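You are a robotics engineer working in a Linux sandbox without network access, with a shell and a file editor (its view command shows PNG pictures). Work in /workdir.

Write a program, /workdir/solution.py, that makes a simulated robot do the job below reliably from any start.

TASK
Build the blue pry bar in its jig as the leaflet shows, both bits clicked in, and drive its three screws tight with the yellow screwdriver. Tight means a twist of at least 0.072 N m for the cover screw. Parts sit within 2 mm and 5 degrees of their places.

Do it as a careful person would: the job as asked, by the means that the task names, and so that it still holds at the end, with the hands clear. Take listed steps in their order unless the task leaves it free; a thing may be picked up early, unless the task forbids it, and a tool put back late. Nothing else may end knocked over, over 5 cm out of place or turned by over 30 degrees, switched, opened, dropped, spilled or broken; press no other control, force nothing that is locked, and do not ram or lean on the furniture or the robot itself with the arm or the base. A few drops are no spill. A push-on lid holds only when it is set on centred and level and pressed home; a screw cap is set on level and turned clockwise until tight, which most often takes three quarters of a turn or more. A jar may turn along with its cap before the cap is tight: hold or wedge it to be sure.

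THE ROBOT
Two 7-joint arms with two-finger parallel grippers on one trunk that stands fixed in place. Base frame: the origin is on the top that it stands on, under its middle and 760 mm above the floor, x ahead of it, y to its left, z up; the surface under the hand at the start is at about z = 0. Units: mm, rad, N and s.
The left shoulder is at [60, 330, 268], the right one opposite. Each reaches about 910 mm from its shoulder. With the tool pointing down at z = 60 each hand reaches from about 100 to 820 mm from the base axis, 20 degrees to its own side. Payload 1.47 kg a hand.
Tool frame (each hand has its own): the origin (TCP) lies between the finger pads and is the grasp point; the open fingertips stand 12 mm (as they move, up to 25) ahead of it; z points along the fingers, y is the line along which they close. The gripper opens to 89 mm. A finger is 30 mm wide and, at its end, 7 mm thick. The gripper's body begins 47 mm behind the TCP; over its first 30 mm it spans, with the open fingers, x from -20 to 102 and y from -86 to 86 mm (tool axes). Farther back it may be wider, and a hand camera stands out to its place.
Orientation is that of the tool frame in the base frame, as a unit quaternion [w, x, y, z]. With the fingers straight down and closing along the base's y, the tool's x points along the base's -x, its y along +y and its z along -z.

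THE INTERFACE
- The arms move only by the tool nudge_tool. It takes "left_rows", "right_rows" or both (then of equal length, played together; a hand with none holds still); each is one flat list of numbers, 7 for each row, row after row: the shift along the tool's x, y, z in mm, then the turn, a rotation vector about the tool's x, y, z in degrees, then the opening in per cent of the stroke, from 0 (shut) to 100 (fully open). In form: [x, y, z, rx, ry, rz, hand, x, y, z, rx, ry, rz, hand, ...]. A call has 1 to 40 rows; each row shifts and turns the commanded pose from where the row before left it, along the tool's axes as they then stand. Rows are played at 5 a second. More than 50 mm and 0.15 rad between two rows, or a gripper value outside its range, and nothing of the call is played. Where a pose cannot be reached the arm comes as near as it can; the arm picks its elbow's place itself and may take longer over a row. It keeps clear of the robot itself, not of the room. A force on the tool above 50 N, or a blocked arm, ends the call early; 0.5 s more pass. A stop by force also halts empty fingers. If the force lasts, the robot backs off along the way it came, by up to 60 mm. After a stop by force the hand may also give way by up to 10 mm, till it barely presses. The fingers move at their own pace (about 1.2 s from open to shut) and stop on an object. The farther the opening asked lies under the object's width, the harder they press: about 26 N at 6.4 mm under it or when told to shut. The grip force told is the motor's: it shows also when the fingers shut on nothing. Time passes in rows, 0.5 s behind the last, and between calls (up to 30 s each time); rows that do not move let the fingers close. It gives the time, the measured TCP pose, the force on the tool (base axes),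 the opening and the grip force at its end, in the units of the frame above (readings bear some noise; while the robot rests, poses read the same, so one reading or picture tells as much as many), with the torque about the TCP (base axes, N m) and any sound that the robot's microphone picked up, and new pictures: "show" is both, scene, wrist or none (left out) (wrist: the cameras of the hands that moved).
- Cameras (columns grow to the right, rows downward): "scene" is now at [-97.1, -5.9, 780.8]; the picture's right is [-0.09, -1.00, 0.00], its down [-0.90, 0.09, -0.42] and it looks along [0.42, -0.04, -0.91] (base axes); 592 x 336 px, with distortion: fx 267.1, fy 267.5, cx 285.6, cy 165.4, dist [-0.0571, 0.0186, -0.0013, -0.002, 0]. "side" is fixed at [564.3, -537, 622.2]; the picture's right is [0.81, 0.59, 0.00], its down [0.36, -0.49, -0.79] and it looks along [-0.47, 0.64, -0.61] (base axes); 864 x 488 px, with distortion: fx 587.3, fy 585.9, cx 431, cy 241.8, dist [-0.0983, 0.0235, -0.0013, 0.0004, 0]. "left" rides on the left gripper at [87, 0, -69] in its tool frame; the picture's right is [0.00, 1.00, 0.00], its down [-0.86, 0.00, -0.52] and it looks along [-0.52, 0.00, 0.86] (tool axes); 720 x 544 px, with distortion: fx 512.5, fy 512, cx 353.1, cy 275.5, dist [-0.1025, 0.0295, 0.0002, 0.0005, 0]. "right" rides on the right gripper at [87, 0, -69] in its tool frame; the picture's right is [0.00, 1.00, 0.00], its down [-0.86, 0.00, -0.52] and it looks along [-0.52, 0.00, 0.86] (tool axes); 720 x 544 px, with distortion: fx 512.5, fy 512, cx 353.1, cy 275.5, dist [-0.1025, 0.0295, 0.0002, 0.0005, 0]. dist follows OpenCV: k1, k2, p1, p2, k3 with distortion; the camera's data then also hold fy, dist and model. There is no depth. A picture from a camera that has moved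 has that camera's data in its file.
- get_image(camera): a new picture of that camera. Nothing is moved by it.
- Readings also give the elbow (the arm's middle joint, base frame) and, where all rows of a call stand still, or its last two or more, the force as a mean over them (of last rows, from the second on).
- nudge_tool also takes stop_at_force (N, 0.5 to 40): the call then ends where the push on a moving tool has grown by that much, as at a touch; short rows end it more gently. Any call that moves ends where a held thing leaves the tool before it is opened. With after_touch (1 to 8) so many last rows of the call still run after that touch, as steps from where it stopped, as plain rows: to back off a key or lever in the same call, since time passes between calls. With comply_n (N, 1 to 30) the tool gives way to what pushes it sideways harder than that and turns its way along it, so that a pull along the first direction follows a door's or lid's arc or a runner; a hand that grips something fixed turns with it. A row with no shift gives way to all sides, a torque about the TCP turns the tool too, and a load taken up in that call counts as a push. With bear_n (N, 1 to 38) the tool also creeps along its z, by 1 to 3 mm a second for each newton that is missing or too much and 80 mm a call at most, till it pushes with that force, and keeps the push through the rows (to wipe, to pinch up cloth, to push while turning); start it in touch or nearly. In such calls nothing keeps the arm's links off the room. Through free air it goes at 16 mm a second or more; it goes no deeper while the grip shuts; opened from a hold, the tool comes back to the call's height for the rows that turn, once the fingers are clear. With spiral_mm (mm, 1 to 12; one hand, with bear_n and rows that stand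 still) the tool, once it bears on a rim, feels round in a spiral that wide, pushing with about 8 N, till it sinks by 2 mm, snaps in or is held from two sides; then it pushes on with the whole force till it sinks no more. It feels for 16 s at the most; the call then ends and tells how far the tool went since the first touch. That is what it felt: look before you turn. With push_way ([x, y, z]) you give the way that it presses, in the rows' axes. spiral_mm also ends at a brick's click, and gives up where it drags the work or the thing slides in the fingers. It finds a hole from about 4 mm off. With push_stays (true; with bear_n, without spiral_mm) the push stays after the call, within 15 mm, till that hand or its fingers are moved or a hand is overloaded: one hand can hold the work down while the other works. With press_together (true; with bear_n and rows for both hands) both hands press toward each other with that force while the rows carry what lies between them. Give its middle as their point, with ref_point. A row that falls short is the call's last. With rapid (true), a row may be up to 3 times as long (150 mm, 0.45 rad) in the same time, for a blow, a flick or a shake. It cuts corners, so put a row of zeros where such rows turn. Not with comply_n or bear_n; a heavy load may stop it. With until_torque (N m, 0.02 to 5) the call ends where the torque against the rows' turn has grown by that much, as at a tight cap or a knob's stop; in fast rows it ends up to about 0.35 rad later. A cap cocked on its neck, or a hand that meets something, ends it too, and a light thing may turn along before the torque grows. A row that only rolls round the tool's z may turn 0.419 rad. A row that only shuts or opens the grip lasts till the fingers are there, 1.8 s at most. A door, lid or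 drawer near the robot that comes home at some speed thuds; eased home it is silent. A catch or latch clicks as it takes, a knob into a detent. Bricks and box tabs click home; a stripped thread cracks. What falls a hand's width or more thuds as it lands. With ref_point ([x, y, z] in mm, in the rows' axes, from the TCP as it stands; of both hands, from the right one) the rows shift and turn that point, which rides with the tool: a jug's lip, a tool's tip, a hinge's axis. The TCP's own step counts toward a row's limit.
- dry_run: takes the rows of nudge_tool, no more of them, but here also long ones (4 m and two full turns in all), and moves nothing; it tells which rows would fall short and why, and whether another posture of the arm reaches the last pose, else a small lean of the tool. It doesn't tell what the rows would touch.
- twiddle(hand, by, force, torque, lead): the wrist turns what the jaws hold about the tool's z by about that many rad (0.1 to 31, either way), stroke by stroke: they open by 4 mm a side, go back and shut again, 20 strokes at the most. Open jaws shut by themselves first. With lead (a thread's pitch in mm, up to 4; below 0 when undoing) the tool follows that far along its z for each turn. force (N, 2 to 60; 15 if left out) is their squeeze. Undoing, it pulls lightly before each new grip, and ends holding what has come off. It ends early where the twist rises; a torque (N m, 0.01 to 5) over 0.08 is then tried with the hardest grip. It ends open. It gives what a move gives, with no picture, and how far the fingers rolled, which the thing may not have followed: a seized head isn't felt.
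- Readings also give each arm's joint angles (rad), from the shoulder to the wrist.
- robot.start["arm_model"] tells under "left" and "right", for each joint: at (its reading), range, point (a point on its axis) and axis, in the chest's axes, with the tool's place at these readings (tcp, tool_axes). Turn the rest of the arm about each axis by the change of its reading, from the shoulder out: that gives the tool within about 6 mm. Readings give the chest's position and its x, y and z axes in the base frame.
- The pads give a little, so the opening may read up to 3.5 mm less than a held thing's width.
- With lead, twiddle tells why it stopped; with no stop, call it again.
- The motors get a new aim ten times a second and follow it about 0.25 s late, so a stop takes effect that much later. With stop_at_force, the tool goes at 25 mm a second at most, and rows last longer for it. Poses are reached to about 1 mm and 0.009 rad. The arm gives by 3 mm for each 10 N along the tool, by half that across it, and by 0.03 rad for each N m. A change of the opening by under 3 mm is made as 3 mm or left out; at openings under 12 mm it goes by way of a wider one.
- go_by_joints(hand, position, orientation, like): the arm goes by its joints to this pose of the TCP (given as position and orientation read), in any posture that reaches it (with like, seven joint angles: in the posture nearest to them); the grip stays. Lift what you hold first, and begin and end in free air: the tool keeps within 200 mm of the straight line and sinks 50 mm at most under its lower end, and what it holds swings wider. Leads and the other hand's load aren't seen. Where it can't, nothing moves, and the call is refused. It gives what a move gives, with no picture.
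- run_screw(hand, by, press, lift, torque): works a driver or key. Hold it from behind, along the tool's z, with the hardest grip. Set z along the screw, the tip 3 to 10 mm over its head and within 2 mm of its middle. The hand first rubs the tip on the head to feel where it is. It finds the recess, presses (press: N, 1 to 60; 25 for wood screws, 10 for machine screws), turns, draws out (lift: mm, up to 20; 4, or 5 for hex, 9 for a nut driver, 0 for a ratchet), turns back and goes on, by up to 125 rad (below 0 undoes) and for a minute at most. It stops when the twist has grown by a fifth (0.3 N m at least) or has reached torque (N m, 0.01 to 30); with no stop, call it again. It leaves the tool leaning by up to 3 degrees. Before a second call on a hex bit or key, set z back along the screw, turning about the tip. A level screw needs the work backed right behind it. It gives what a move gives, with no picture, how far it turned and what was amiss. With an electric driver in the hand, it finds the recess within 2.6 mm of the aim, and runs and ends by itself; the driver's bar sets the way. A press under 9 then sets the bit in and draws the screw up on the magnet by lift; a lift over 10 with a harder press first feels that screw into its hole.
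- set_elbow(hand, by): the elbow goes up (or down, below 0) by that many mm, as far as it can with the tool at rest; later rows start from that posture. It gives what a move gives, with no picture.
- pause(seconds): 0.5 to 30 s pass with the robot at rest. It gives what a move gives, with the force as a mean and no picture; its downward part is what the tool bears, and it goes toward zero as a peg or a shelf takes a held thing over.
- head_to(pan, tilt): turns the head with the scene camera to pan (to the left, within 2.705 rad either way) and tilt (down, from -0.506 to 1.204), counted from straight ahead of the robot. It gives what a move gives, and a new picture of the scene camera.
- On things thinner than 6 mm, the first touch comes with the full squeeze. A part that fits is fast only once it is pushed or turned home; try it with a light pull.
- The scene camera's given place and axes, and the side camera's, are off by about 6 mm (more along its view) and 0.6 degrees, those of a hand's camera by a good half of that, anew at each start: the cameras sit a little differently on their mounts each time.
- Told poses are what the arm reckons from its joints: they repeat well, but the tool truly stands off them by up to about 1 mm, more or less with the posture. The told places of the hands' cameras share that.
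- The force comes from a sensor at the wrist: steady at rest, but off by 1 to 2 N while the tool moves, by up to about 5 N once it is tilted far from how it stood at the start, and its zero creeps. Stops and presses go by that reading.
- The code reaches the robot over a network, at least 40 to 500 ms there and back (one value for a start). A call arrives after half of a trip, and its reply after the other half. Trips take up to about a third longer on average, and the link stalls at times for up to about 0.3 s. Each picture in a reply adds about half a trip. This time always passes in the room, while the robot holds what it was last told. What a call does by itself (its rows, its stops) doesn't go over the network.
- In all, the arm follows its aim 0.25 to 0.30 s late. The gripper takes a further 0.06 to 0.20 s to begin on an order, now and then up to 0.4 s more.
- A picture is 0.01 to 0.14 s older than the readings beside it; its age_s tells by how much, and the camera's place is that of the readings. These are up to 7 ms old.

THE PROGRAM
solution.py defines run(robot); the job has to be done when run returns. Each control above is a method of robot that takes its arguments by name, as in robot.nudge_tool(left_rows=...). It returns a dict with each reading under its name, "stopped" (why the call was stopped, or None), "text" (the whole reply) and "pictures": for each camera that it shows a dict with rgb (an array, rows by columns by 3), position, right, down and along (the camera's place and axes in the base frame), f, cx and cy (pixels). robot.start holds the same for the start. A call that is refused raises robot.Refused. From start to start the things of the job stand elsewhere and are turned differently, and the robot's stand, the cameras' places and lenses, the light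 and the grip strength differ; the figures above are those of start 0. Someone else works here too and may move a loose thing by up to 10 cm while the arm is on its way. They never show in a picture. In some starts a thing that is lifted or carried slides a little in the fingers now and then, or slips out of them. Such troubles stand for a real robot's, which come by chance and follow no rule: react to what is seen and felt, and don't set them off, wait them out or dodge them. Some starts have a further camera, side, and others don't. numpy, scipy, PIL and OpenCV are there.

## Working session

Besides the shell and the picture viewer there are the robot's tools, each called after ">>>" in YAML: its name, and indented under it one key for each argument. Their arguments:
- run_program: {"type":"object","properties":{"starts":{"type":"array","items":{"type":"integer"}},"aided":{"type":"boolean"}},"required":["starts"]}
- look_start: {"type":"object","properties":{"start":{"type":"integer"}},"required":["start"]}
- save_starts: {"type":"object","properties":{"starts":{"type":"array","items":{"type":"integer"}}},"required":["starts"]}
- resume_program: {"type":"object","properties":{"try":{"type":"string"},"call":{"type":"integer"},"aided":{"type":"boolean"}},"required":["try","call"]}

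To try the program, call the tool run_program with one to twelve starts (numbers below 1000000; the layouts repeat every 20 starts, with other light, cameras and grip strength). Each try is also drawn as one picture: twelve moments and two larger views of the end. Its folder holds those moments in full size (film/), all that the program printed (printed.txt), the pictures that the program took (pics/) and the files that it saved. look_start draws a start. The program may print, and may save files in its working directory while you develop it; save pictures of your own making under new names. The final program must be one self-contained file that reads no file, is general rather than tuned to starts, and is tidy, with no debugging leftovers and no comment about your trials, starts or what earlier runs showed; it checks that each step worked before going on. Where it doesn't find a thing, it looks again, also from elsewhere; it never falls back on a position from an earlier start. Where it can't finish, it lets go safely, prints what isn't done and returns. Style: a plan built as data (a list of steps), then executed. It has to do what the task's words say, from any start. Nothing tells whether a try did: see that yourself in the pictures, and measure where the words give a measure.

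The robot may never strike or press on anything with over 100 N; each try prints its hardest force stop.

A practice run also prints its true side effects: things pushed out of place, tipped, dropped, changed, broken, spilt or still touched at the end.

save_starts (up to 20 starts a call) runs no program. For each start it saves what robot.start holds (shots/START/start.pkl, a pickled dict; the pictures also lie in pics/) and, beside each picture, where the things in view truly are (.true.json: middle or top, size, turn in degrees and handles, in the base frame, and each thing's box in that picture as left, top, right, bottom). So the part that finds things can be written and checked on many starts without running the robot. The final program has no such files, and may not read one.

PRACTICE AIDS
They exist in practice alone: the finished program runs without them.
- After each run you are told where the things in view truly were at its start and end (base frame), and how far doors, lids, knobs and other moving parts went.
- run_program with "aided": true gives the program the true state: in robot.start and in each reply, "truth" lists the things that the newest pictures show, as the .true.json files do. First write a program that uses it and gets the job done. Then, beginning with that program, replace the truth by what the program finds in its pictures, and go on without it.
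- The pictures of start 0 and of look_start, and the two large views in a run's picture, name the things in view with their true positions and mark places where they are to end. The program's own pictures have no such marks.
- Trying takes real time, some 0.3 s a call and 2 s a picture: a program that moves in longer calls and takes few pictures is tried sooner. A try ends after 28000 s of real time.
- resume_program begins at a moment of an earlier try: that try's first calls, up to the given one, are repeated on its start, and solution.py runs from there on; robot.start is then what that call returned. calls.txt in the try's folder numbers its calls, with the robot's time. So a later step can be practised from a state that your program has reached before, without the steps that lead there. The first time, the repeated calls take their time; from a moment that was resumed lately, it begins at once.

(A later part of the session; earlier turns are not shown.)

```bash
cd /workdir; ls; ls dev; wc -l dev/m_*.py dev/x_drop.py solution.py; cat dev/x_drop.py
```

```text
dev
pics
runs
shots
solution.py
start0
an1.py
ba0.py
ba1.py
ba_drv.py
ba_jig.pkl
ba_tray.pkl
base0.py
brief.py
build.sh
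cal1.pkl
cal1.py
cal2.py
call.py
edit.py
lay.py
layouts.pkl
logwrap.py
m_find.py
m_head.py
m_job.py
m_job_draft.py
m_job_v1.py
m_job_v2.py
m_motion.py
m_shapes.py
m_vision.py
mont.py
motion0.py
mounts.pkl
resume.sh
short.sh
t_find.py
t_heads.py
t_room.py
t_sight.py
tools.py
vis0.py
x_collect.py
x_drag.py
x_drive.py
x_drop.py
x_hand.py
x_reach.py
x_reach2.py
x_slide.py
   200 dev/m_find.py
    75 dev/m_head.py
   816 dev/m_job.py
   240 dev/m_job_draft.py
   589 dev/m_job_v1.py
   711 dev/m_job_v2.py
   191 dev/m_motion.py
   243 dev/m_shapes.py
   182 dev/m_vision.py
    52 dev/x_drop.py
  1833 solution.py
  5132 total


def x_drop(job, name, k):
    rng = np.random.default_rng(int(job.robot.start['pictures']['left']['rgb'].sum()) + k)
    part = PARTS[name]
    T, grasp = job.locate(name)
    job.missed += [(part.kind, T)] * 5
    hand = job.hand
    job.pick_up(name, T, T @ grasp, part.width, 10)
    goal = raised(job.seat(name) @ inv(hand.held), 30)
    poses = []
    for G in job.travel(goal, CARRY)[:2]:
        poses += hand.path(poses[-1] if poses else hand.aim, G, 30)
    n = min(len(poses) - 1, int(rng.integers(2, 6)))
    poses = poses[:n + 3]
    rows = np.array(hand.rows(hand.aim, poses)[hand.name + '_rows']).reshape(-1, 7)
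    rows[n:, 6] = 100 * (part.width + 8) / STROKE
    hand.read(job.robot.nudge_tool(**{hand.name + '_rows': [float(v) for v in rows.ravel()]}))
    hand.reset(); hand.load = None; hand.opening = STROKE
    at = poses[n][:3, 3]
    R = pointing_down(heading(hand.aim[:3, :3]))
    hand.look(*job.travel(pose((*at[:2], 170), R) @ pose((50, 0, 0))))
    tn = {v[0]: a for a, v in TN.items()}[part.kind]
    for t in hand.reply['truth']:
        if t['name'] == tn:
            dbg('DROP', name, at, t['centre'], 'yaw', t['yaw'], 'tilt', t['tilt'], t['foot_top_z'], t['size'])
    ts = [t for t in hand.reply['truth'] if t['name'] == tn and norm(np.array(t['centre'][:2]) - at[:2]) < 150]
    if ts:
        t = max(ts, key=lambda t: t['tilt'] - norm(np.array(t['centre'][:2]) - at[:2]) / 100)
        over = max((pose((*t['centre'][:2], TRAVEL), pointing_down(t['yaw'] + a)) @ pose((10 if part.width > 20 else -30, 0, 0)) for a in (0, 180)), key=hand.room)
        try:
            hand.look(*job.travel(job.beside(over, 40)))
            hand.opening = part.width + 20
            hand.look(at_height(over @ pose((-10 if part.width > 20 else 30, 0, 0)), t['foot_top_z'][1] + 55))
        except Trouble:
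            pass


def x_survey(job, name):
    job.use(getattr(job, name)); job.survey()


TN={'pry bar back plate':('back plate',0,0),'pry bar core':('core',13.5,0),'pry bar cover plate':('cover plate',0,0),'pocket clip':('clip',8.4,0),'red banded bit':('red bit',0,3.2),'green banded bit':('green bit',0,3.2),'cover screw':('screw',0,0)}
Job.make_room = lambda *a: None
Job.seat = lambda self, name: self.jig @ BAR @ PARTS[name].seat
PLAN[3:] = [('drop', x_drop, n, k) for k, n in enumerate(['front screw', 'middle screw', 'rear screw', 'green bit', 'red bit', 'clip'])] + \
    [('s', x_survey, 'right')] + [('drop', x_drop, n, k) for k, n in enumerate(['back plate', 'core', 'cover plate'], 7)] + [('s', x_survey, 'right'), ('s', x_survey, 'left')]
TIDYING[:] = []
TRIES = 2
_co = carry_out
def carry_out(job, *step):
    _co(job, *step)
```

```bash
cd /workdir; cat dev/m_head.py dev/m_shapes.py
```

```text
import copy

import cv2
import numpy as np
from scipy.spatial import ConvexHull
from scipy.spatial.transform import Rotation


# ---------------------------------------------------------------- poses (4 x 4 matrices; mm and degrees)

def rot(axis, degrees):
    return Rotation.from_euler(axis, degrees, degrees=True).as_matrix()


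def turn(vector):
    """The rotation matrix of a rotation vector in degrees."""
    return Rotation.from_rotvec(np.array(vector, float), degrees=True).as_matrix()


def turn_of(R):
    return Rotation.from_matrix(R).as_rotvec(degrees=True)


def pose(p=(0, 0, 0), R=None):
    T = np.eye(4)
    T[:3, 3] = p
    if R is not None:
        T[:3, :3] = R
    return T


def flat(x, y, z, yaw=0.):
    return pose((x, y, z), rot('z', yaw))


def inv(T):
    return pose(-T[:3, :3].T @ T[:3, 3], T[:3, :3].T)


def carry(T, points):
    return np.asarray(points, float) @ T[:3, :3].T + T[:3, 3]


def raised(T, dz):
    return pose((0, 0, dz)) @ T


def norm(v):
    return np.linalg.norm(v, axis=-1)


def unit(v):
    v = np.asarray(v, float)
    return v / np.maximum(norm(v), 1e-9)[..., None]


def wrap(degrees):
    return (degrees + 180.) % 360. - 180.


def bearing(v):
    return float(np.degrees(np.arctan2(v[1], v[0])))


def angle(a, b):
    return float(np.degrees(np.arccos(np.clip(unit(a) @ unit(b), -1, 1))))


def steps(reach, step):
    """Evenly spaced values from -reach to reach, 0 among them."""
    n = int(np.ceil(reach / step))
    return np.arange(-n, n + 1) * float(step)


UP = np.array([0., 0., 1.])


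# ---------------------------------------------------------------- what the things look like

class Shape:
    """A thing as a camera sees it: points on its edges, convex solids that hide edges, and spots of known colour.

    An edge row holds a point, a tangent, the normals of its two faces, and whether it shows as a line when both
    faces are in view. Otherwise it shows only as an outline.
    """

    def __init__(self):
        self.edges = np.zeros((0, 13))
        self.solids = []
        self.corners = np.zeros((0, 3))
        self.spots = []

    def line(self, a, b, n1=UP, n2=UP, mark=True, step=2.):
        a, b = np.array(a, float), np.array(b, float)
        n = max(1, int(norm(b - a) / step))
        points = a + np.outer((np.arange(n) + .5) / n, b - a)
        rest = np.tile([*unit(b - a), *unit(n1), *unit(n2), mark], (n, 1))
        self.edges = np.vstack([self.edges, np.c_[points, rest]])

    def outline(self, ring, z, mark=False, step=2.):
        """The rim of a level face that lies on the left of the ring."""
        for a, b in zip(ring, [*ring[1:], ring[0]]):
            out = np.array([b[1] - a[1], a[0] - b[0], 0.])
            self.line((*a, z), (*b, z), UP, unit(out) - .03 * UP, mark, step)

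    def circle(self, x, y, z, r, n=16):
        for a in np.arange(n) * 2 * np.pi / n:
            c, s = np.cos(a), np.sin(a)
            self.edges = np.vstack([self.edges, [x + r * c, y + r * s, z, -s, c, 0, *UP, *UP, 1]])

    def solid(self, points):
        points = np.array(points, float)
        self.solids.append(np.unique(ConvexHull(points).equations.round(5), axis=0))
        self.corners = np.vstack([self.corners, points])

    def prism(self, ring, low, high):
        self.solid([(*p, z) for p in ring for z in (low, high)])

    def lathe(self, profile, place=np.eye(4), sides=24, marks=(), facets=False, step=2., section=1.):
        """A body turned about the z of place; profile is a list of (z, radius), marks the z of visible rings."""
        a = np.arange(sides) * 2 * np.pi / sides
        u, v = section * np.cos(a), section * np.sin(a)
        rings = np.array([carry(place, np.c_[r * u, r * v, np.full(sides, z)]) for z, r in profile])
        faces = unit(np.cross(np.roll(rings[:-1], -1, 1) - rings[:-1], rings[1:] - rings[:-1]))
        cap = np.tile(place[:3, 2], (1, sides, 1))
        faces = np.concatenate([-cap, faces, cap])
        for i, (z, _) in enumerate(profile):
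            for j in range(sides):
                self.line(rings[i, j], rings[i, (j + 1) % sides], faces[i, j], faces[i + 1, j], z in marks, step)
                if i:
                    self.line(rings[i - 1, j], rings[i, j], faces[i, j - 1], faces[i, j], facets, step)
        for i in range(len(profile) - 1):
            self.solid(rings[i:i + 2].reshape(-1, 3))

    def add(self, other, T):
        """Takes in the edges and solids of another shape that stands at T."""
        turned = (other.edges[:, 3:12].reshape(-1, 3) @ T[:3, :3].T).reshape(-1, 9)
        self.edges = np.vstack([self.edges, np.c_[carry(T, other.edges[:, :3]), turned, other.edges[:, 12]]])
        self.solids += [planes @ inv(T) for planes in other.solids]
        self.corners = np.vstack([self.corners, carry(T, other.corners)])

    def paint(self, colour, xs, ys, z):
        """Spots that have this colour; 'not blue' and the like for spots that do not."""
        self.spots.append((colour, np.array([(x, y, z) for x in xs for y in ys], float)))


def box(x0, x1, y0, y1):
    return [(x0, y0), (x1, y0), (x1, y1), (x0, y1)]


ALONG_X = pose(R=rot('y', 90) @ rot('z', 90))

# The three plates share one frame: x runs to the pry tip, z = 0 is the underside.
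SCREW_HOLES = (-65.5, -11.5, 70.5)
PINS = (-54.5, 60.)
POCKETS = (10., 40.)
DRIVER_LENGTH = 204.
NOTCH = [(-44.6, -11), (-44.2, -9.2), (-46, -7.7), (-44.6, -5.8), (-39.2, -4.1), (-36, -4.4), (-25.3, -11)]
NOSE = [(73.6, -11), (79.5, -6.1), (79.5, 6.1), (73.6, 11)]


def blue_plate(cover):
    s, top = Shape(), 3 if cover else 4
    s.outline([(-79.5, -11), *NOTCH, *NOSE, (-79.5, 11)], top)
    for x in SCREW_HOLES:
        s.circle(x, 0, top, 2.9 if cover else 2.35)
    s.paint('blue', np.arange(-74, 71, 12), [7.5], top)
    s.paint('blue', [-74, -62, -50, *np.arange(-20, 71, 12)], [-7.5], top)
    s.paint('not blue', [-40, -36], [-8.5], top)
    s.paint('not blue', np.arange(-70, 71, 20), [-16, 16], top)
    s.paint('not blue', [-84, 84], [-6, 0, 6], top)
    s.paint('not blue' if cover else 'blue', np.arange(0, 51, 10), [0], top)
    if cover:
        for part in (box(-79.5, -4.6, -4, 11), box(-25, 73.6, -11, -4.8), box(-5, 73.6, 4.8, 11), box(54.6, 79.5, -6, 6)):
            s.prism(part, 0, top)
        s.outline(box(-4.6, 54.6, -4.8, 4.8)[::-1], top, mark=True)
        for x in PINS:
            s.circle(x, 0, top, 2., 12)
    else:
        s.prism(box(-79.5, 73.6, -4, 11), 0, top)
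        s.prism(box(-25, 73.6, -11, 0), 0, top)
        for x in PINS:
            s.lathe([(top, 1.5), (12.5, 1.5), (15.3, .8)], pose((x, 0, 0)), sides=12)
    return s


def core():
    s = Shape()
    ring = [(-79.4, -11), *NOTCH, (87.1, -11), (87.1, 11), (-79.4, 11)]
    s.outline(ring, 6)
    s.edges = s.edges[s.edges[:, 0] < 87]
    s.line((87.1, -11, 6), (87.1, 11, 6))
    s.line((106.5, -10.7, 1), (106.5, 10.7, 1))
    for y in (-1, 1):
        s.line((87.1, 11 * y, 6), (106.5, 10.7 * y, 1), UP, (0, y, 0), False)
    s.prism(box(-79.4, 87.1, -4, 11), 0, 6)
    s.prism(box(-25, 87.1, -11, 0), 0, 6)
    s.solid([(x, y, z) for x, h in ((87.1, 6), (106.5, 1)) for y in (-10.7, 10.7) for z in (0, h)])
    for x in SCREW_HOLES:
        s.circle(x, 0, 6, 2.9)
    for x in PINS:
        s.circle(x, 0, 6, 2., 12)
    for x, colour in zip(POCKETS, ('red', 'green')):
        s.outline(box(x - 14, x + 14, -4.3, 4.3)[::-1], 6)
        for y in (-7.6, 7.6):
            s.circle(x, y, 6, 1.9, 12)
        s.paint(colour, [x], [-7.6, 7.6], 6)
    s.paint('grey', [-74, -48, -30, -20, 25, 65, 80], [-2, 7], 6)
    return s


def clip():
    """Its origin is under its pin hole."""
    s = Shape()
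    back = [(-17.9, 1.2), (4.7, 1.2), (9., 5.8), (26.5, 5.8), (32.3, 1.3), (35., 2.8)]
    for (x0, z0), (x1, z1) in zip(back, back[1:]):
        top = (z0 - z1, 0, x1 - x0)
        s.solid([(x, y, z - d) for x, z in ((x0, z0), (x1, z1)) for y in (-5.9, 5.9) for d in (0, 1.2)])
        s.line((x0, -5.9, z0), (x0, 5.9, z0), top, top, step=1.5)
        for y in (-5.9, 5.9):
            s.line((x0, y, z0), (x1, y, z1), top, (0, y, 0), step=1.5)
    s.line((35, -5.9, 2.8), (35, 5.9, 2.8), step=1.5)
    s.circle(-11, 0, 1.2, 2.95)
    s.circle(0, 0, 1.2, 2., 12)
    s.paint('gold', [-16, -5.5, 3], [-4, 4], 1.2)
    s.paint('gold', [12, 18, 24], [-3.5, 0, 3.5], 5.8)
    s.paint('not gold', [-12, 0, 12, 24], [-9, 9], 1.2)
    return s


def bit(colour):
    """Its origin is the middle of its axis; x runs to its tip."""
    s = Shape()
    s.lathe([(-12.4, 3.2), (-11.8, 3.67), (-5.7, 3.67), (-.4, 3.67)], ALONG_X, 6, (-12.4, -5.7, -.4), True, 1.)
    if colour == 'red':
        s.solid([(x, y, z * h) for x, h in ((0, 2.4), (12.5, .4)) for y in (-2.2, 2.2) for z in (-1, 1)])
        s.line((12.5, -2.9, .4), (12.5, 2.9, .4), step=1.)
        for y in (-2.95, 2.95):
            s.line((0, y, 0), (12.5, y, .4), step=1.)
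    else:
        s.lathe([(0, 2.95), (7.8, 2.95), (12.5, .4)], ALONG_X, step=1.)
    s.paint(colour, [-4.4, -3, -1.7], [-2, 0, 2], 2.8)
    s.paint('not ' + colour, [-9, 3], [-2, 0, 2], 2.8)
    s.paint('grey', [-10, -8, 2, 4, 6, 8, 10], [0], 2.4)
    return s


def screw(whole):
    """Its origin is the end of its shank; z runs to its head."""
    s = Shape()
    s.lathe([(11, 4.45), (14.2, 4.45), (15.3, 4.15), (16, 3.65)], marks=(16,), step=1.)
    s.circle(0, 0, 16, 2.7, 24)
    if whole:
        s.lathe([(0, 2.), (.7, 2.4), (11, 2.4)], step=.6)
    return s


def jig():
    """Its origin is on the bench under its middle; x runs the way its arrow points."""
    s = Shape()
    s.outline(box(-109.7, 109.7, -32.8, 32.8), 16, step=3.)
    s.outline(box(-92.7, 65.8, -7.85, 7.85), 22.2, mark=True)
    s.outline([(84.2, -8.05), (102.2, 0), (84.2, 8.05)], 16, mark=True, step=1.5)
    s.prism(box(-110, 110, -33, 33), 0, 16)
    s.prism(box(-92.7, 65.8, -7.85, 7.85), 16, 22)
    for x, y, top, r in [(x, y, 29.3, 1.4) for x, y in (*box(-75.9, 40.1, -14.5, 14.5), (-96.4, 0))] + [(69.5, 0, 25.6, 1.8)]:
        s.lathe([(16, 3), (top - 3.5, 3), (top, r)], pose((x, y, 0)), sides=12, marks=(top,), step=3.)
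    s.paint('yellow', [88, 92], [-2.5, 0, 2.5], 16)
    s.paint('not yellow', [88, 96], [-12, 12], 16)
    s.paint('grey', np.arange(-100, 101, 25), [-28, 26], 16)
    return s


def screwdriver():
    """Its origin is the middle of its butt; x runs to its tip. The handle is a rounded square."""
    s = Shape()
    s.lathe([(104, 2.8), (200, 2.8), (DRIVER_LENGTH, .5)], ALONG_X, sides=16)
    a = np.arange(24) * np.pi / 12
    section = 1 - .037 * np.cos(a) + .022 * np.sin(a) + .035 * np.cos(2 * a) - .044 * np.cos(4 * a) + .023 * np.sin(4 * a)
    handle = [(0, 3.7), (1.2, 9.4), (3.8, 13.3), (8.6, 16.3), (17.4, 16.3), (41, 16.1), (54, 16), (66.2, 14.7),
              (78.5, 12.2), (85.2, 12.4), (94.2, 13.3), (99.2, 12.3), (102, 10), (102.9, 3.1)]
    s.lathe(handle, ALONG_X, marks=(17.4, 78.5), step=3., section=section)
    s.paint('yellow', [7, 13, 85, 92, 99], [-7, 0, 7], 10)
    s.paint('not yellow', [25, 40, 55, 70, 112], [-7, 7], 10)
    return s


def driver_tip():
    """The outline of the screwdriver's end for the hand that holds it; its origin is the point, its axes the tool's."""
    s = Shape()
    for side in (-1, 1):
        s.line((0, 2.9 * side, -24), (0, 2.9 * side, -5), (1, 0, 0), (1, 0, 0), step=1.5)
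        s.line((-1, 2.5 * side, 0), (-.5, .9 * side, 0), (1, 0, 0), (1, 0, 0), step=.2)
    return s


def finger_reach(gap):
    """How far the fingertips stand ahead of the TCP at this opening."""
    return float(np.interp(gap, [0, 20, 32, 45, 67, 89], [25, 25.2, 24.8, 23.6, 19.3, 12]))


def fingers(gap):
    """Both fingers in the tool frame, with the edges that show as their outline in the hand's own camera."""
    s = Shape()
    tip = finger_reach(gap)
    for side in (-1, 1):
        s.prism(box(-15.5, 15.5, side * gap / 2, side * (gap / 2 + 8)), -60, tip + .5)
        s.prism(box(-15.5, 15.5, side * gap / 2, side * (gap / 2 + 10)), -60, tip - 17)
        for ends in ([(-9, 0, -1.7), (9, 0, -1.7)], [(-14.35, 0, -7), (-14.43, 0, -32)], [(13, 3, .45), (13, 6, .45)],
                     [(15, 7.52, -5), (15, 7.52, -15)], [(15, 8.46, -22), (15, 8.57, -36)]):
            s.line(*[(x, side * (gap / 2 + y), tip + z) for x, y, z in ends], (1, 0, 0), (1, 0, 0), step=.8)
    return s


SHAPES = {'jig': jig(), 'screwdriver': screwdriver(), 'tip': driver_tip(),
          'back plate': blue_plate(False), 'core': core(),
          'cover plate': blue_plate(True), 'clip': clip(), 'red bit': bit('red'), 'green bit': bit('green'),
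          'screw': screw(True), 'head': screw(False)}
```

```bash
cd /workdir; cat dev/m_vision.py dev/m_find.py
```

```text
# ---------------------------------------------------------------- fitting shapes to pictures

def moved(T, x):
    """T shifted by x[:3] and turned by x[3:], both along its own axes."""
    return T @ pose(x[:3], turn(x[3:6]))


def pick(image, uv):
    """The image's values at these pixel places."""
    grid = uv.reshape(-1, uv.shape[-2], 2).astype(np.float32)
    rows = [cv2.remap(image, g[..., 0], g[..., 1], cv2.INTER_LINEAR) for g in np.array_split(grid, 1 + len(grid) // 30000)]
    return np.concatenate(rows).reshape(uv.shape[:-1] + image.shape[2:])


class View:
    """One picture of a hand's camera, with the poses of the camera and of the tool."""

    def __init__(self, picture, tool, gap, mount, tint):
        self.rgb, self.tool, self.gap, self.tint = picture['rgb'], tool, gap, tint
        self.camera = tool @ mount
        self.focus = np.array([picture['f'], picture.get('fy', picture['f'])], float)
        self.centre = np.array([picture['cx'], picture['cy']], float)
        self.dist = np.array(picture.get('dist', np.zeros(5)), float)
        self.size = np.array(self.rgb.shape[1::-1])
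        self.smooth = cv2.GaussianBlur(self.rgb.astype(np.float32), (0, 0), .7)
        self.blinds = [(fingers(gap), tool)]
        self.cache = {}

    def project(self, points, camera=None):
        q = carry(inv(self.camera if camera is None else camera), points)
        x, y = (np.clip(q[..., i] / np.maximum(q[..., 2], 1e-3), -1.5, 1.5) for i in (0, 1))
        k1, k2, p1, p2, k3 = self.dist
        r = x * x + y * y
        g = 1 + r * (k1 + r * (k2 + r * k3))
        bent = np.stack([x * g + 2 * p1 * x * y + p2 * (r + 2 * x * x), y * g + p1 * (r + 2 * y * y) + 2 * p2 * x * y], -1)
        return bent * self.focus + self.centre

    def sees(self, points, others=(), slack=.35):
        """Which points lie in the picture with neither a finger nor one of the other (shape, pose) before them."""
        uv = self.project(points)
        seen = ((uv > 4) & (uv < self.size - 5)).all(-1)
        for shape, T in [*self.blinds, *others]:
            start, eye = carry(inv(T), points), carry(inv(T), self.camera[:3, 3])
            for planes in shape.solids:
                height = start @ planes[:, :3].T + planes[:, 3]
                rate = eye @ planes[:, :3].T + planes[:, 3] - height
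                cross = -(height + slack) / np.where(abs(rate) < 1e-9, 1e-9, rate)
                enter = np.where(rate <= -1e-9, cross, 0).max(1).clip(0)
                leave = np.where(rate > -1e-9, cross, 1).min(1)
                seen &= leave <= enter
        return seen

    def edges(self, shape, T, others=()):
        """The points and tangents, in the shape's frame, of the edges that show when it stands at T."""
        e = shape.edges
        sight = unit(carry(inv(T), self.camera[:3, 3]) - e[:, :3])
        a, b = (sight * e[:, 6:9]).sum(1) > 0, (sight * e[:, 9:12]).sum(1) > 0
        e = e[((a != b) | (a & b & (e[:, 12] > 0))) & (abs((sight * e[:, 3:6]).sum(1)) < .97)]
        if len(e):
            e = e[self.sees(carry(T, e[:, :3]), [(shape, T), *others])]
        return e[:, :3], e[:, 3:6]

    def normals(self, T, points, tangents):
        uv = self.project(carry(T, points))
        along = unit(self.project(carry(T, points + .1 * tangents)) - uv)
        return uv, np.c_[-along[:, 1], along[:, 0]]

    def seek(self, uv, normals, reach):
        """How far along each normal the picture's nearest strong edge lies, and how strong it is."""
        s = steps(reach + 1, .5)
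        line = uv[:, None] + normals[:, None] * s[None, :, None]
        across = np.c_[normals[:, 1], -normals[:, 0]][:, None]
        profile = sum(pick(self.smooth, line + k * across) for k in (-1, 0, 1)) / 3
        slope = norm(profile[:, 2:] - profile[:, :-2]) / np.sqrt(profile[:, 1:-1].mean(2) + 20) * 11
        peak = (slope[:, 1:-1] >= slope[:, :-2]) & (slope[:, 1:-1] > slope[:, 2:])
        worth = peak * np.sqrt(slope[:, 1:-1]) * np.exp(-.6 * (s[2:-2] / reach) ** 2)
        i, n = worth.argmax(1) + 1, np.arange(len(uv))
        a, b, c = slope[n, i - 1], slope[n, i], slope[n, i + 1]
        return s[i + 1] + (.25 * (a - c) / np.minimum(a - 2 * b + c, -1e-6)).clip(-.5, .5), b * peak.any(1)

    def edge_maps(self, spread):
        """For eight ways that an edge may face, how clearly there is one within so many pixels (0 to 1)."""
        if spread not in self.cache:
            self.cache[spread] = edge_maps(self.smooth, spread)
        return self.cache[spread]

    def search(self, shape, T, offsets, spread, others=()):
        """Of the poses that these offsets make of T, the one whose edges match best, and its score."""
        points, tangents = self.edges(shape, T, others)
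        if len(points) < 8:
            return T, 0.
        keep = np.unique(np.linspace(0, len(points) - 1, 160).astype(int))
        points, tangents = points[keep], tangents[keep]
        way = facing(self.normals(T, points, tangents)[1])
        offsets = np.array(offsets, float)
        shifted = np.einsum('kij,nj->kni', turn(offsets[:, 3:]), points) + offsets[:, None, :3]
        uv = np.rint(self.project(carry(T, shifted))).astype(int).clip(0, self.size - 1)
        score = self.edge_maps(spread)[way, uv[..., 1], uv[..., 0]].mean(1)
        return moved(T, offsets[score.argmax()]), float(score.max())


def facing(normals):
    return np.rint(np.arctan2(normals[:, 1], normals[:, 0]) / np.pi * 8).astype(int) % 8


def edge_maps(image, spread):
    gx, gy = (cv2.Sobel(image, cv2.CV_32F, *d, scale=1 / 8) for d in ((1, 0), (0, 1)))
    gain = 121 / (image.mean(2) + 20)
    xx, xy, yy = ((a * b).sum(2) * gain for a, b in ((gx, gx), (gx, gy), (gy, gy)))
    strength = np.sqrt(xx + yy) + 1e-6
    crest = (strength / cv2.dilate(strength, np.ones((3, 3), np.uint8))) ** 2
    level = strength ** 2 / (strength ** 2 + 9 ** 2) * crest
    maps = []
    for a in np.arange(8) * np.pi / 8:
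        agree = ((xx - yy) * np.cos(2 * a) + 2 * xy * np.sin(2 * a)) / strength ** 2
        m = (level * agree.clip(0) ** 2).astype(np.float32)
        if spread:
            disc = cv2.getStructuringElement(cv2.MORPH_ELLIPSE, (2 * spread + 1,) * 2)
            m = cv2.GaussianBlur(cv2.dilate(m, disc), (0, 0), .5 * spread)
        maps.append(m)
    return np.array(maps)


def offsets(*ranges):
    """All combinations of (reach, step) along x, y, z and about x, y, z; None stands for no change."""
    axes = [steps(*r) if r else [0.] for r in ranges]
    return np.stack(np.meshgrid(*axes, indexing='ij'), -1).reshape(-1, 6)


def solve(residuals, x, sigma, width, rounds=4):
    """Robust Gauss-Newton with a prior of zero mean and these standard deviations on x."""
    for _ in range(rounds):
        r = residuals(x)
        J = np.array([(residuals(x + 1e-3 * d) - r) / 1e-3 for d in np.eye(len(x))]).T
        w = 1 / (1 + (r / width) ** 2) ** 2 / (3 * width) ** 2
        H = J.T @ (J * w[:, None]) + np.diag(sigma ** -2.)
        x = x - np.linalg.solve(H, J.T @ (w * r) + x / sigma ** 2)
    return x


def matches(view, shape, T, reach, others=()):
    """Edge points of the shape at T with the places and normals of the picture's edges next to them."""
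    points, tangents = view.edges(shape, T, others)
    if not len(points):
        return points, np.zeros((0, 2)), np.zeros((0, 2)), np.zeros(0)
    uv, normals = view.normals(T, points, tangents)
    away, strength = view.seek(uv, normals, reach)
    found = strength > 7
    return points[found], (uv + normals * away[:, None])[found], normals[found], np.where(found, away, np.inf)


def refine(views, shape, T, sigma, others=(), reaches=(4, 3, 2, 2), start=None):
    """The pose near T that fits the pictures best, and the share of its edges that the last one shows there."""
    x = np.zeros(6)
    if start is not None:
        D = inv(T) @ start
        x = np.r_[D[:3, 3], turn_of(D[:3, :3])]
    for reach in reaches:
        found = [(view, *matches(view, shape, moved(T, x), reach, others)[:3]) for view in views]
        if len(found[-1][1]) < 8:
            return T, 0.

        def residuals(x):
            at = moved(T, x)
            return np.concatenate([((view.project(carry(at, points)) - uv) * normals).sum(1)
                                   for view, points, uv, normals in found])
        x = solve(residuals, x, np.array(sigma, float), max(.7, reach / 2.5))
    away = matches(views[-1], shape, moved(T, x), 2, others)[3]
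    return moved(T, x), float((abs(away) < 1).sum() / (len(away) + 5))


def calibrate(views):
    """The camera's true pose on its hand, from the outline of the open fingers, and how well that was seen."""
    view = copy.copy(views[0])
    view.smooth, view.cache, view.blinds = np.max([v.smooth for v in views], 0), {}, []
    outline = fingers(view.gap)
    outline.solids = []
    T = view.search(outline, view.tool, offsets(*[(12, 1.2)] * 3, None, None, None), 4)[0]
    T, share = refine([view], outline, T, (5, 5, 5, .2, .2, .2), reaches=(6, 4, 3, 2, 2))
    return inv(T) @ view.camera, share


# ---------------------------------------------------------------- finding things

def ramp(v, low, high):
    return ((v - low) / (high - low)).clip(0, 1)


def hues(rgb, tint):
    """Red over green, yellow over blue, and how much yellower than halfway from wood to brass the pixels are."""
    r, g, b = np.moveaxis(np.log(rgb + 4), -1, 0)
    rosy, warm = r - g - tint[0], (r + g) / 2 - b - tint[1]
    return rosy, warm, .36 * np.tanh(warm / .92) - rosy


def tint_of(views):
    """The camera's colour cast, from pictures of the dark bench with the wooden board on it."""
    rgb = np.vstack([v.smooth[:340:3, ::3].reshape(-1, 3) for v in views])
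    tint = np.median(hues(rgb, (.1, .2))[:2], 1)
    rosy, warm, brassy = hues(rgb, tint)
    wood = (warm > .4) & (abs(brassy + .05) < .13) & (rgb.max(1) > 100)
    if wood.sum() > 300:
        tint[0] -= np.median(brassy[wood]) + .05
    return tint


def colours(rgb, tint):
    """For each colour's name, how well these pixels show it (0 to 1)."""
    rosy, warm, brassy = hues(rgb, tint)
    lit = ramp(rgb.max(-1), 30, 55)
    return {'blue': lit * ramp(-warm, .15, .35) * ramp(-rosy, .08, .22),
            'red': lit * ramp(rosy - .5 * warm, .1, .25) * ramp(rosy, .1, .25),
            'green': lit * ramp(-rosy, .06, .16) * ramp(warm, -.2, -.05),
            'yellow': lit * ramp(warm, .35, .6) * ramp(brassy, .03, .08) * ramp(rosy, -.17, -.07),
            'gold': lit * ramp(warm, .15, .35) * ramp(brassy, -.035, .015) * ramp(rosy, -.15, -.05),
            'wood': lit * ramp(warm, .25, .45) * ramp(-brassy, -.04, 0) * ramp(brassy, -.25, -.17),
            'grey': ramp(rgb.max(-1), 50, 85) * ramp(-abs(warm), -.45, -.25) * ramp(-abs(rosy), -.25, -.15)}


def agreement(shares, names):
    """One score from the shares of each group of spots that show their colour."""
    weights = np.array([.4 if name.startswith('not') else 1. for name in names])
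    return np.exp(np.tensordot(weights / weights.sum(), np.log(.1 + .9 * np.array(shares)), 1))


def colour_score(view, shape, T, others=()):
    shares = []
    for name, spots in shape.spots:
        points = carry(T, spots)
        has = colours(pick(view.smooth, view.project(points)[None])[0], view.tint)[name.split()[-1]]
        shares.append(np.where(view.sees(points, others), 1 - has if name.startswith('not') else has, .5).mean())
    return float(agreement(shares, [name for name, _ in shape.spots]))


def plan_view(view, area, z, grain):
    """The picture as seen from straight above on the level z: places, pixels, and which of them are in view."""
    x0, x1, y0, y1 = area
    places = np.stack(np.broadcast_arrays(np.arange(x0, x1, grain)[:, None], np.arange(y0, y1, grain), z), -1)
    coarse = places[::4, ::4]
    seen = view.sees(coarse.reshape(-1, 3)).reshape(coarse.shape[:2]).repeat(4, 0).repeat(4, 1)
    return places, pick(view.smooth, view.project(places)), seen[:places.shape[0], :places.shape[1]]


def distinct(ranked, count, gap, twist=25):
    """The first so many of these (score, pose) that are not near a better one."""
    kept = []
    for score, T in ranked:
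        if all(norm((T - K)[:2, 3]) > gap or angle(T[:3, 0], K[:3, 0]) > twist for _, K in kept):
            kept.append((score, T))
            if len(kept) == count:
                break
    return kept


def by_colour(view, shape, area, level, count):
    """Level poses at which the shape's colours and outline match the picture best."""
    names, spots = zip(*shape.spots)
    reach = norm(np.vstack(spots)[:, :2]).max()
    grain, anchor = (1. if reach > 40 else .5), spots[0][len(spots[0]) // 2]
    places, rgb, seen = plan_view(view, area, level + anchor[2], grain)
    maps, rim = colours(rgb, view.tint), int(2.2 * reach / grain) + 20
    stride = 3 if names[0] == 'blue' else 2
    seeds = np.argwhere((maps[names[0]] * seen)[::stride, ::stride] > .4) * stride
    maps = {name: np.pad(np.where(seen, maps[name.split()[-1]], .5), rim, constant_values=.5) for name in set(names)}
    yaws = np.arange(0, 360, np.degrees(2.5 * grain / reach))

    def cells(seeds, points, yaw):
        return tuple((seeds[:, None] + rim + np.rint(((points - anchor) @ rot('z', yaw).T)[:, :2] / grain).astype(int)).T)
    scores = np.zeros((len(yaws), len(seeds)))
    for i, yaw in enumerate(yaws):
        shares = [maps[name][cells(seeds, points, yaw)].mean(0) for name, points in shape.spots]
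        scores[i] = agreement([1 - has if name.startswith('not') else has for name, has in zip(names, shares)], names)
    outline = shape.edges[(abs(shape.edges[:, 2] - anchor[2]) < 3) & (abs(shape.edges[:, 5]) < .3)]
    outline = outline[::1 + len(outline) // 80]
    edges = np.pad(np.where(seen, edge_maps(rgb, 2), .3), ((0, 0), (rim, rim), (rim, rim)), constant_values=.3)
    scores *= scores > .45
    for i, yaw in enumerate(yaws):
        likely = scores[i].nonzero()[0]
        ways = facing((outline[:, 3:6] @ rot('z', yaw).T)[:, :2] * (1, -1))
        scores[i, likely] *= .3 + edges[(ways[:, None], *cells(seeds[likely], outline[:, :3], yaw))].mean(0)
    best = zip(*np.unravel_index(np.argsort(-scores, None)[:1500], scores.shape))
    return distinct(((scores[i, j], flat(*places[tuple(seeds[j])], yaws[i]) @ pose(-anchor)) for i, j in best if scores[i, j]), count, 6)


def settle(view, shape, T, others=(), slack=4., depth=8.):
    """Fits the shape to the picture from a rough pose; gives a score and the pose."""
    centre = shape.corners.mean(0)
    reach = norm(shape.corners - centre).max()
    sight = view.camera[:3, 3] - carry(T, centre)
    pixel = norm(sight) / view.focus[0]
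    spread = int(np.clip(round(slack / pixel / 3), 1, 4))
    step = 1.3 * spread * pixel
    swing = np.degrees(step / reach)
    grid = offsets((slack, step), (slack, step), None, None, None, (min(3 * swing, 12), swing))
    stride = step * norm(sight) / reach
    tries = [view.search(shape, pose(unit(sight) * d) @ T, grid, spread, others)
             for d in (steps(depth, stride) if depth > stride / 2 else [0])]
    start = max(tries, key=lambda t: t[1])[0]
    T, share = refine([view], shape, start, (5, 5, 3, 1.5, 1.5, 5), others, (spread + 2, 3, 2, 2))
    return share * colour_score(view, shape, T, others), T


def find_shape(view, shape, area, levels, others=()):
    """Poses that the shape may have in the picture, as (score, pose), the best first."""
    rough = [T for z in levels for _, T in by_colour(view, shape, area, z, 5)]
    return distinct(sorted((settle(view, shape, T, others) for T in rough), key=lambda t: -t[0]), 4, 6)


def find_heads(view, area, levels):
    """Bright, grey discs of the size of a screw's head, as (score, pose) with the head at each of these levels."""
    eye, z = view.camera[:3, 3], np.median(levels)
    grain = max(.3, .6 * (eye[2] - z) / view.focus[0])
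    places, rgb, seen = plan_view(view, area, z, grain)
    light = np.log(rgb[..., 2] + 15)
    grey = colours(rgb, view.tint)['grey'].astype(np.float32)
    inner, outer = (cv2.blur(light, (int(width / grain) | 1,) * 2) for width in (6, 13))
    seeds = np.argwhere(seen & (inner > outer + .02))
    if not len(seeds):
        return []

    def ring(image, radius):
        a = np.arange(16) * np.pi / 8
        return pick(image, seeds[:, None, ::-1] + radius / grain * np.c_[np.cos(a), np.sin(a)]).T
    rim, ground = np.maximum(ring(light, 3.1), ring(light, 3.7)), np.minimum(ring(light, 4.7), ring(light, 5.3))
    step = (rim - ground).mean(0)
    even = ramp(step / (rim.std(0) + .02), 1, 7) * ramp(step / (rim.std(0) + ground.std(0) + .03), .5, 3.5)
    recess = ramp(rim.mean(0) - np.sort(ring(light, 1.9), 0)[:5].mean(0), -.12, .1)
    score = np.zeros_like(light)
    score[tuple(seeds.T)] = np.sqrt(even) * recess * ring(grey, 3.2).mean(0)
    peaks = np.argwhere((score == cv2.dilate(score, np.ones((11, 11), np.uint8))) & (score > .15))
    peaks = peaks[np.argsort(-score[tuple(peaks.T)])[:14]]
    return [(float(score[i, j]), pose(eye + (places[i, j] - eye) * (level - eye[2]) / (z - eye[2]) - 16 * UP))
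            for i, j in peaks for level in levels]


def find_board(views, area):
    """Points around the rim of the wooden board."""
    plans = [plan_view(view, area, 8, 3.) for view in views]
    wood = np.max([colours(rgb, view.tint)['wood'] * seen for view, (_, rgb, seen) in zip(views, plans)], 0) > .5
    rims = cv2.findContours(wood.astype(np.uint8), cv2.RETR_EXTERNAL, cv2.CHAIN_APPROX_NONE)[0]
    if not rims:
        return np.zeros((0, 3))
    j, i = max(rims, key=cv2.contourArea)[:, 0].T
    return plans[0][0][i, j]


def bare_bench(views, area):
    """A function that gives how far a point lies from any broad patch that is brighter than the bench in all pictures."""
    plans = [plan_view(view, area, 8, 2.) for view in views]
    light = np.min([np.where(seen, rgb.max(2), 255) for _, rgb, seen in plans], 0)
    taken = cv2.morphologyEx(np.uint8(light > 1.8 * np.percentile(light, 30)), cv2.MORPH_OPEN, np.ones((5, 5), np.uint8))
    distance = 2 * cv2.distanceTransform(1 - taken, cv2.DIST_L2, 3)
    return lambda p: distance[tuple(np.clip((p[:2] - area[::2]) // 2, 0, np.array(taken.shape) - 1).astype(int))]


def find_leaflet(views):
    """The x at which the bright leaflet rises behind the work."""
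    plans = [plan_view(view, (270, 460, -190, 30), 0, 2.) for view in views]
    light = np.min([np.where(seen, rgb.mean(2), 255) for _, rgb, seen in plans], 0)
    level = np.log(np.percentile(light, 10, axis=1) + 10)
    rise = level[4:] - level[:-4]
    return float(plans[0][0][3 + np.argmax(rise > .65 * rise.max()), 0, 0])


def band_shift(view, colour, T):
    """How far along its axis a bit lies from T, by its coloured band; and how plainly that shows."""
    xs = steps(14, .1)
    points = carry(T, [[(x - 3.05, y, 3.2) for x in xs] for y in steps(1.4, .7)])
    r, g, b = np.log(pick(view.smooth, view.project(points)).mean(0) + 6).T
    hue = r - g if colour == 'red' else g - (r + b) / 2
    plain = np.convolve(hue, np.r_[[-1 / 50] * 25, [1 / 53] * 53, [-1 / 50] * 25], 'valid')
    return float(xs[51 + plain.argmax()]), float(plain.max())


def colour_middle(view, colour, T, reach, ys):
    """Where along the x of T the middle of a patch of this colour lies."""
    xs = steps(reach, .1)
    points = carry(T, [[(x, y, 0) for x in xs] for y in ys])
    has = colours(pick(view.smooth, view.project(points)), view.tint)[colour].sum(0)
    return float(has @ xs / (has.sum() + 1e-6))
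```

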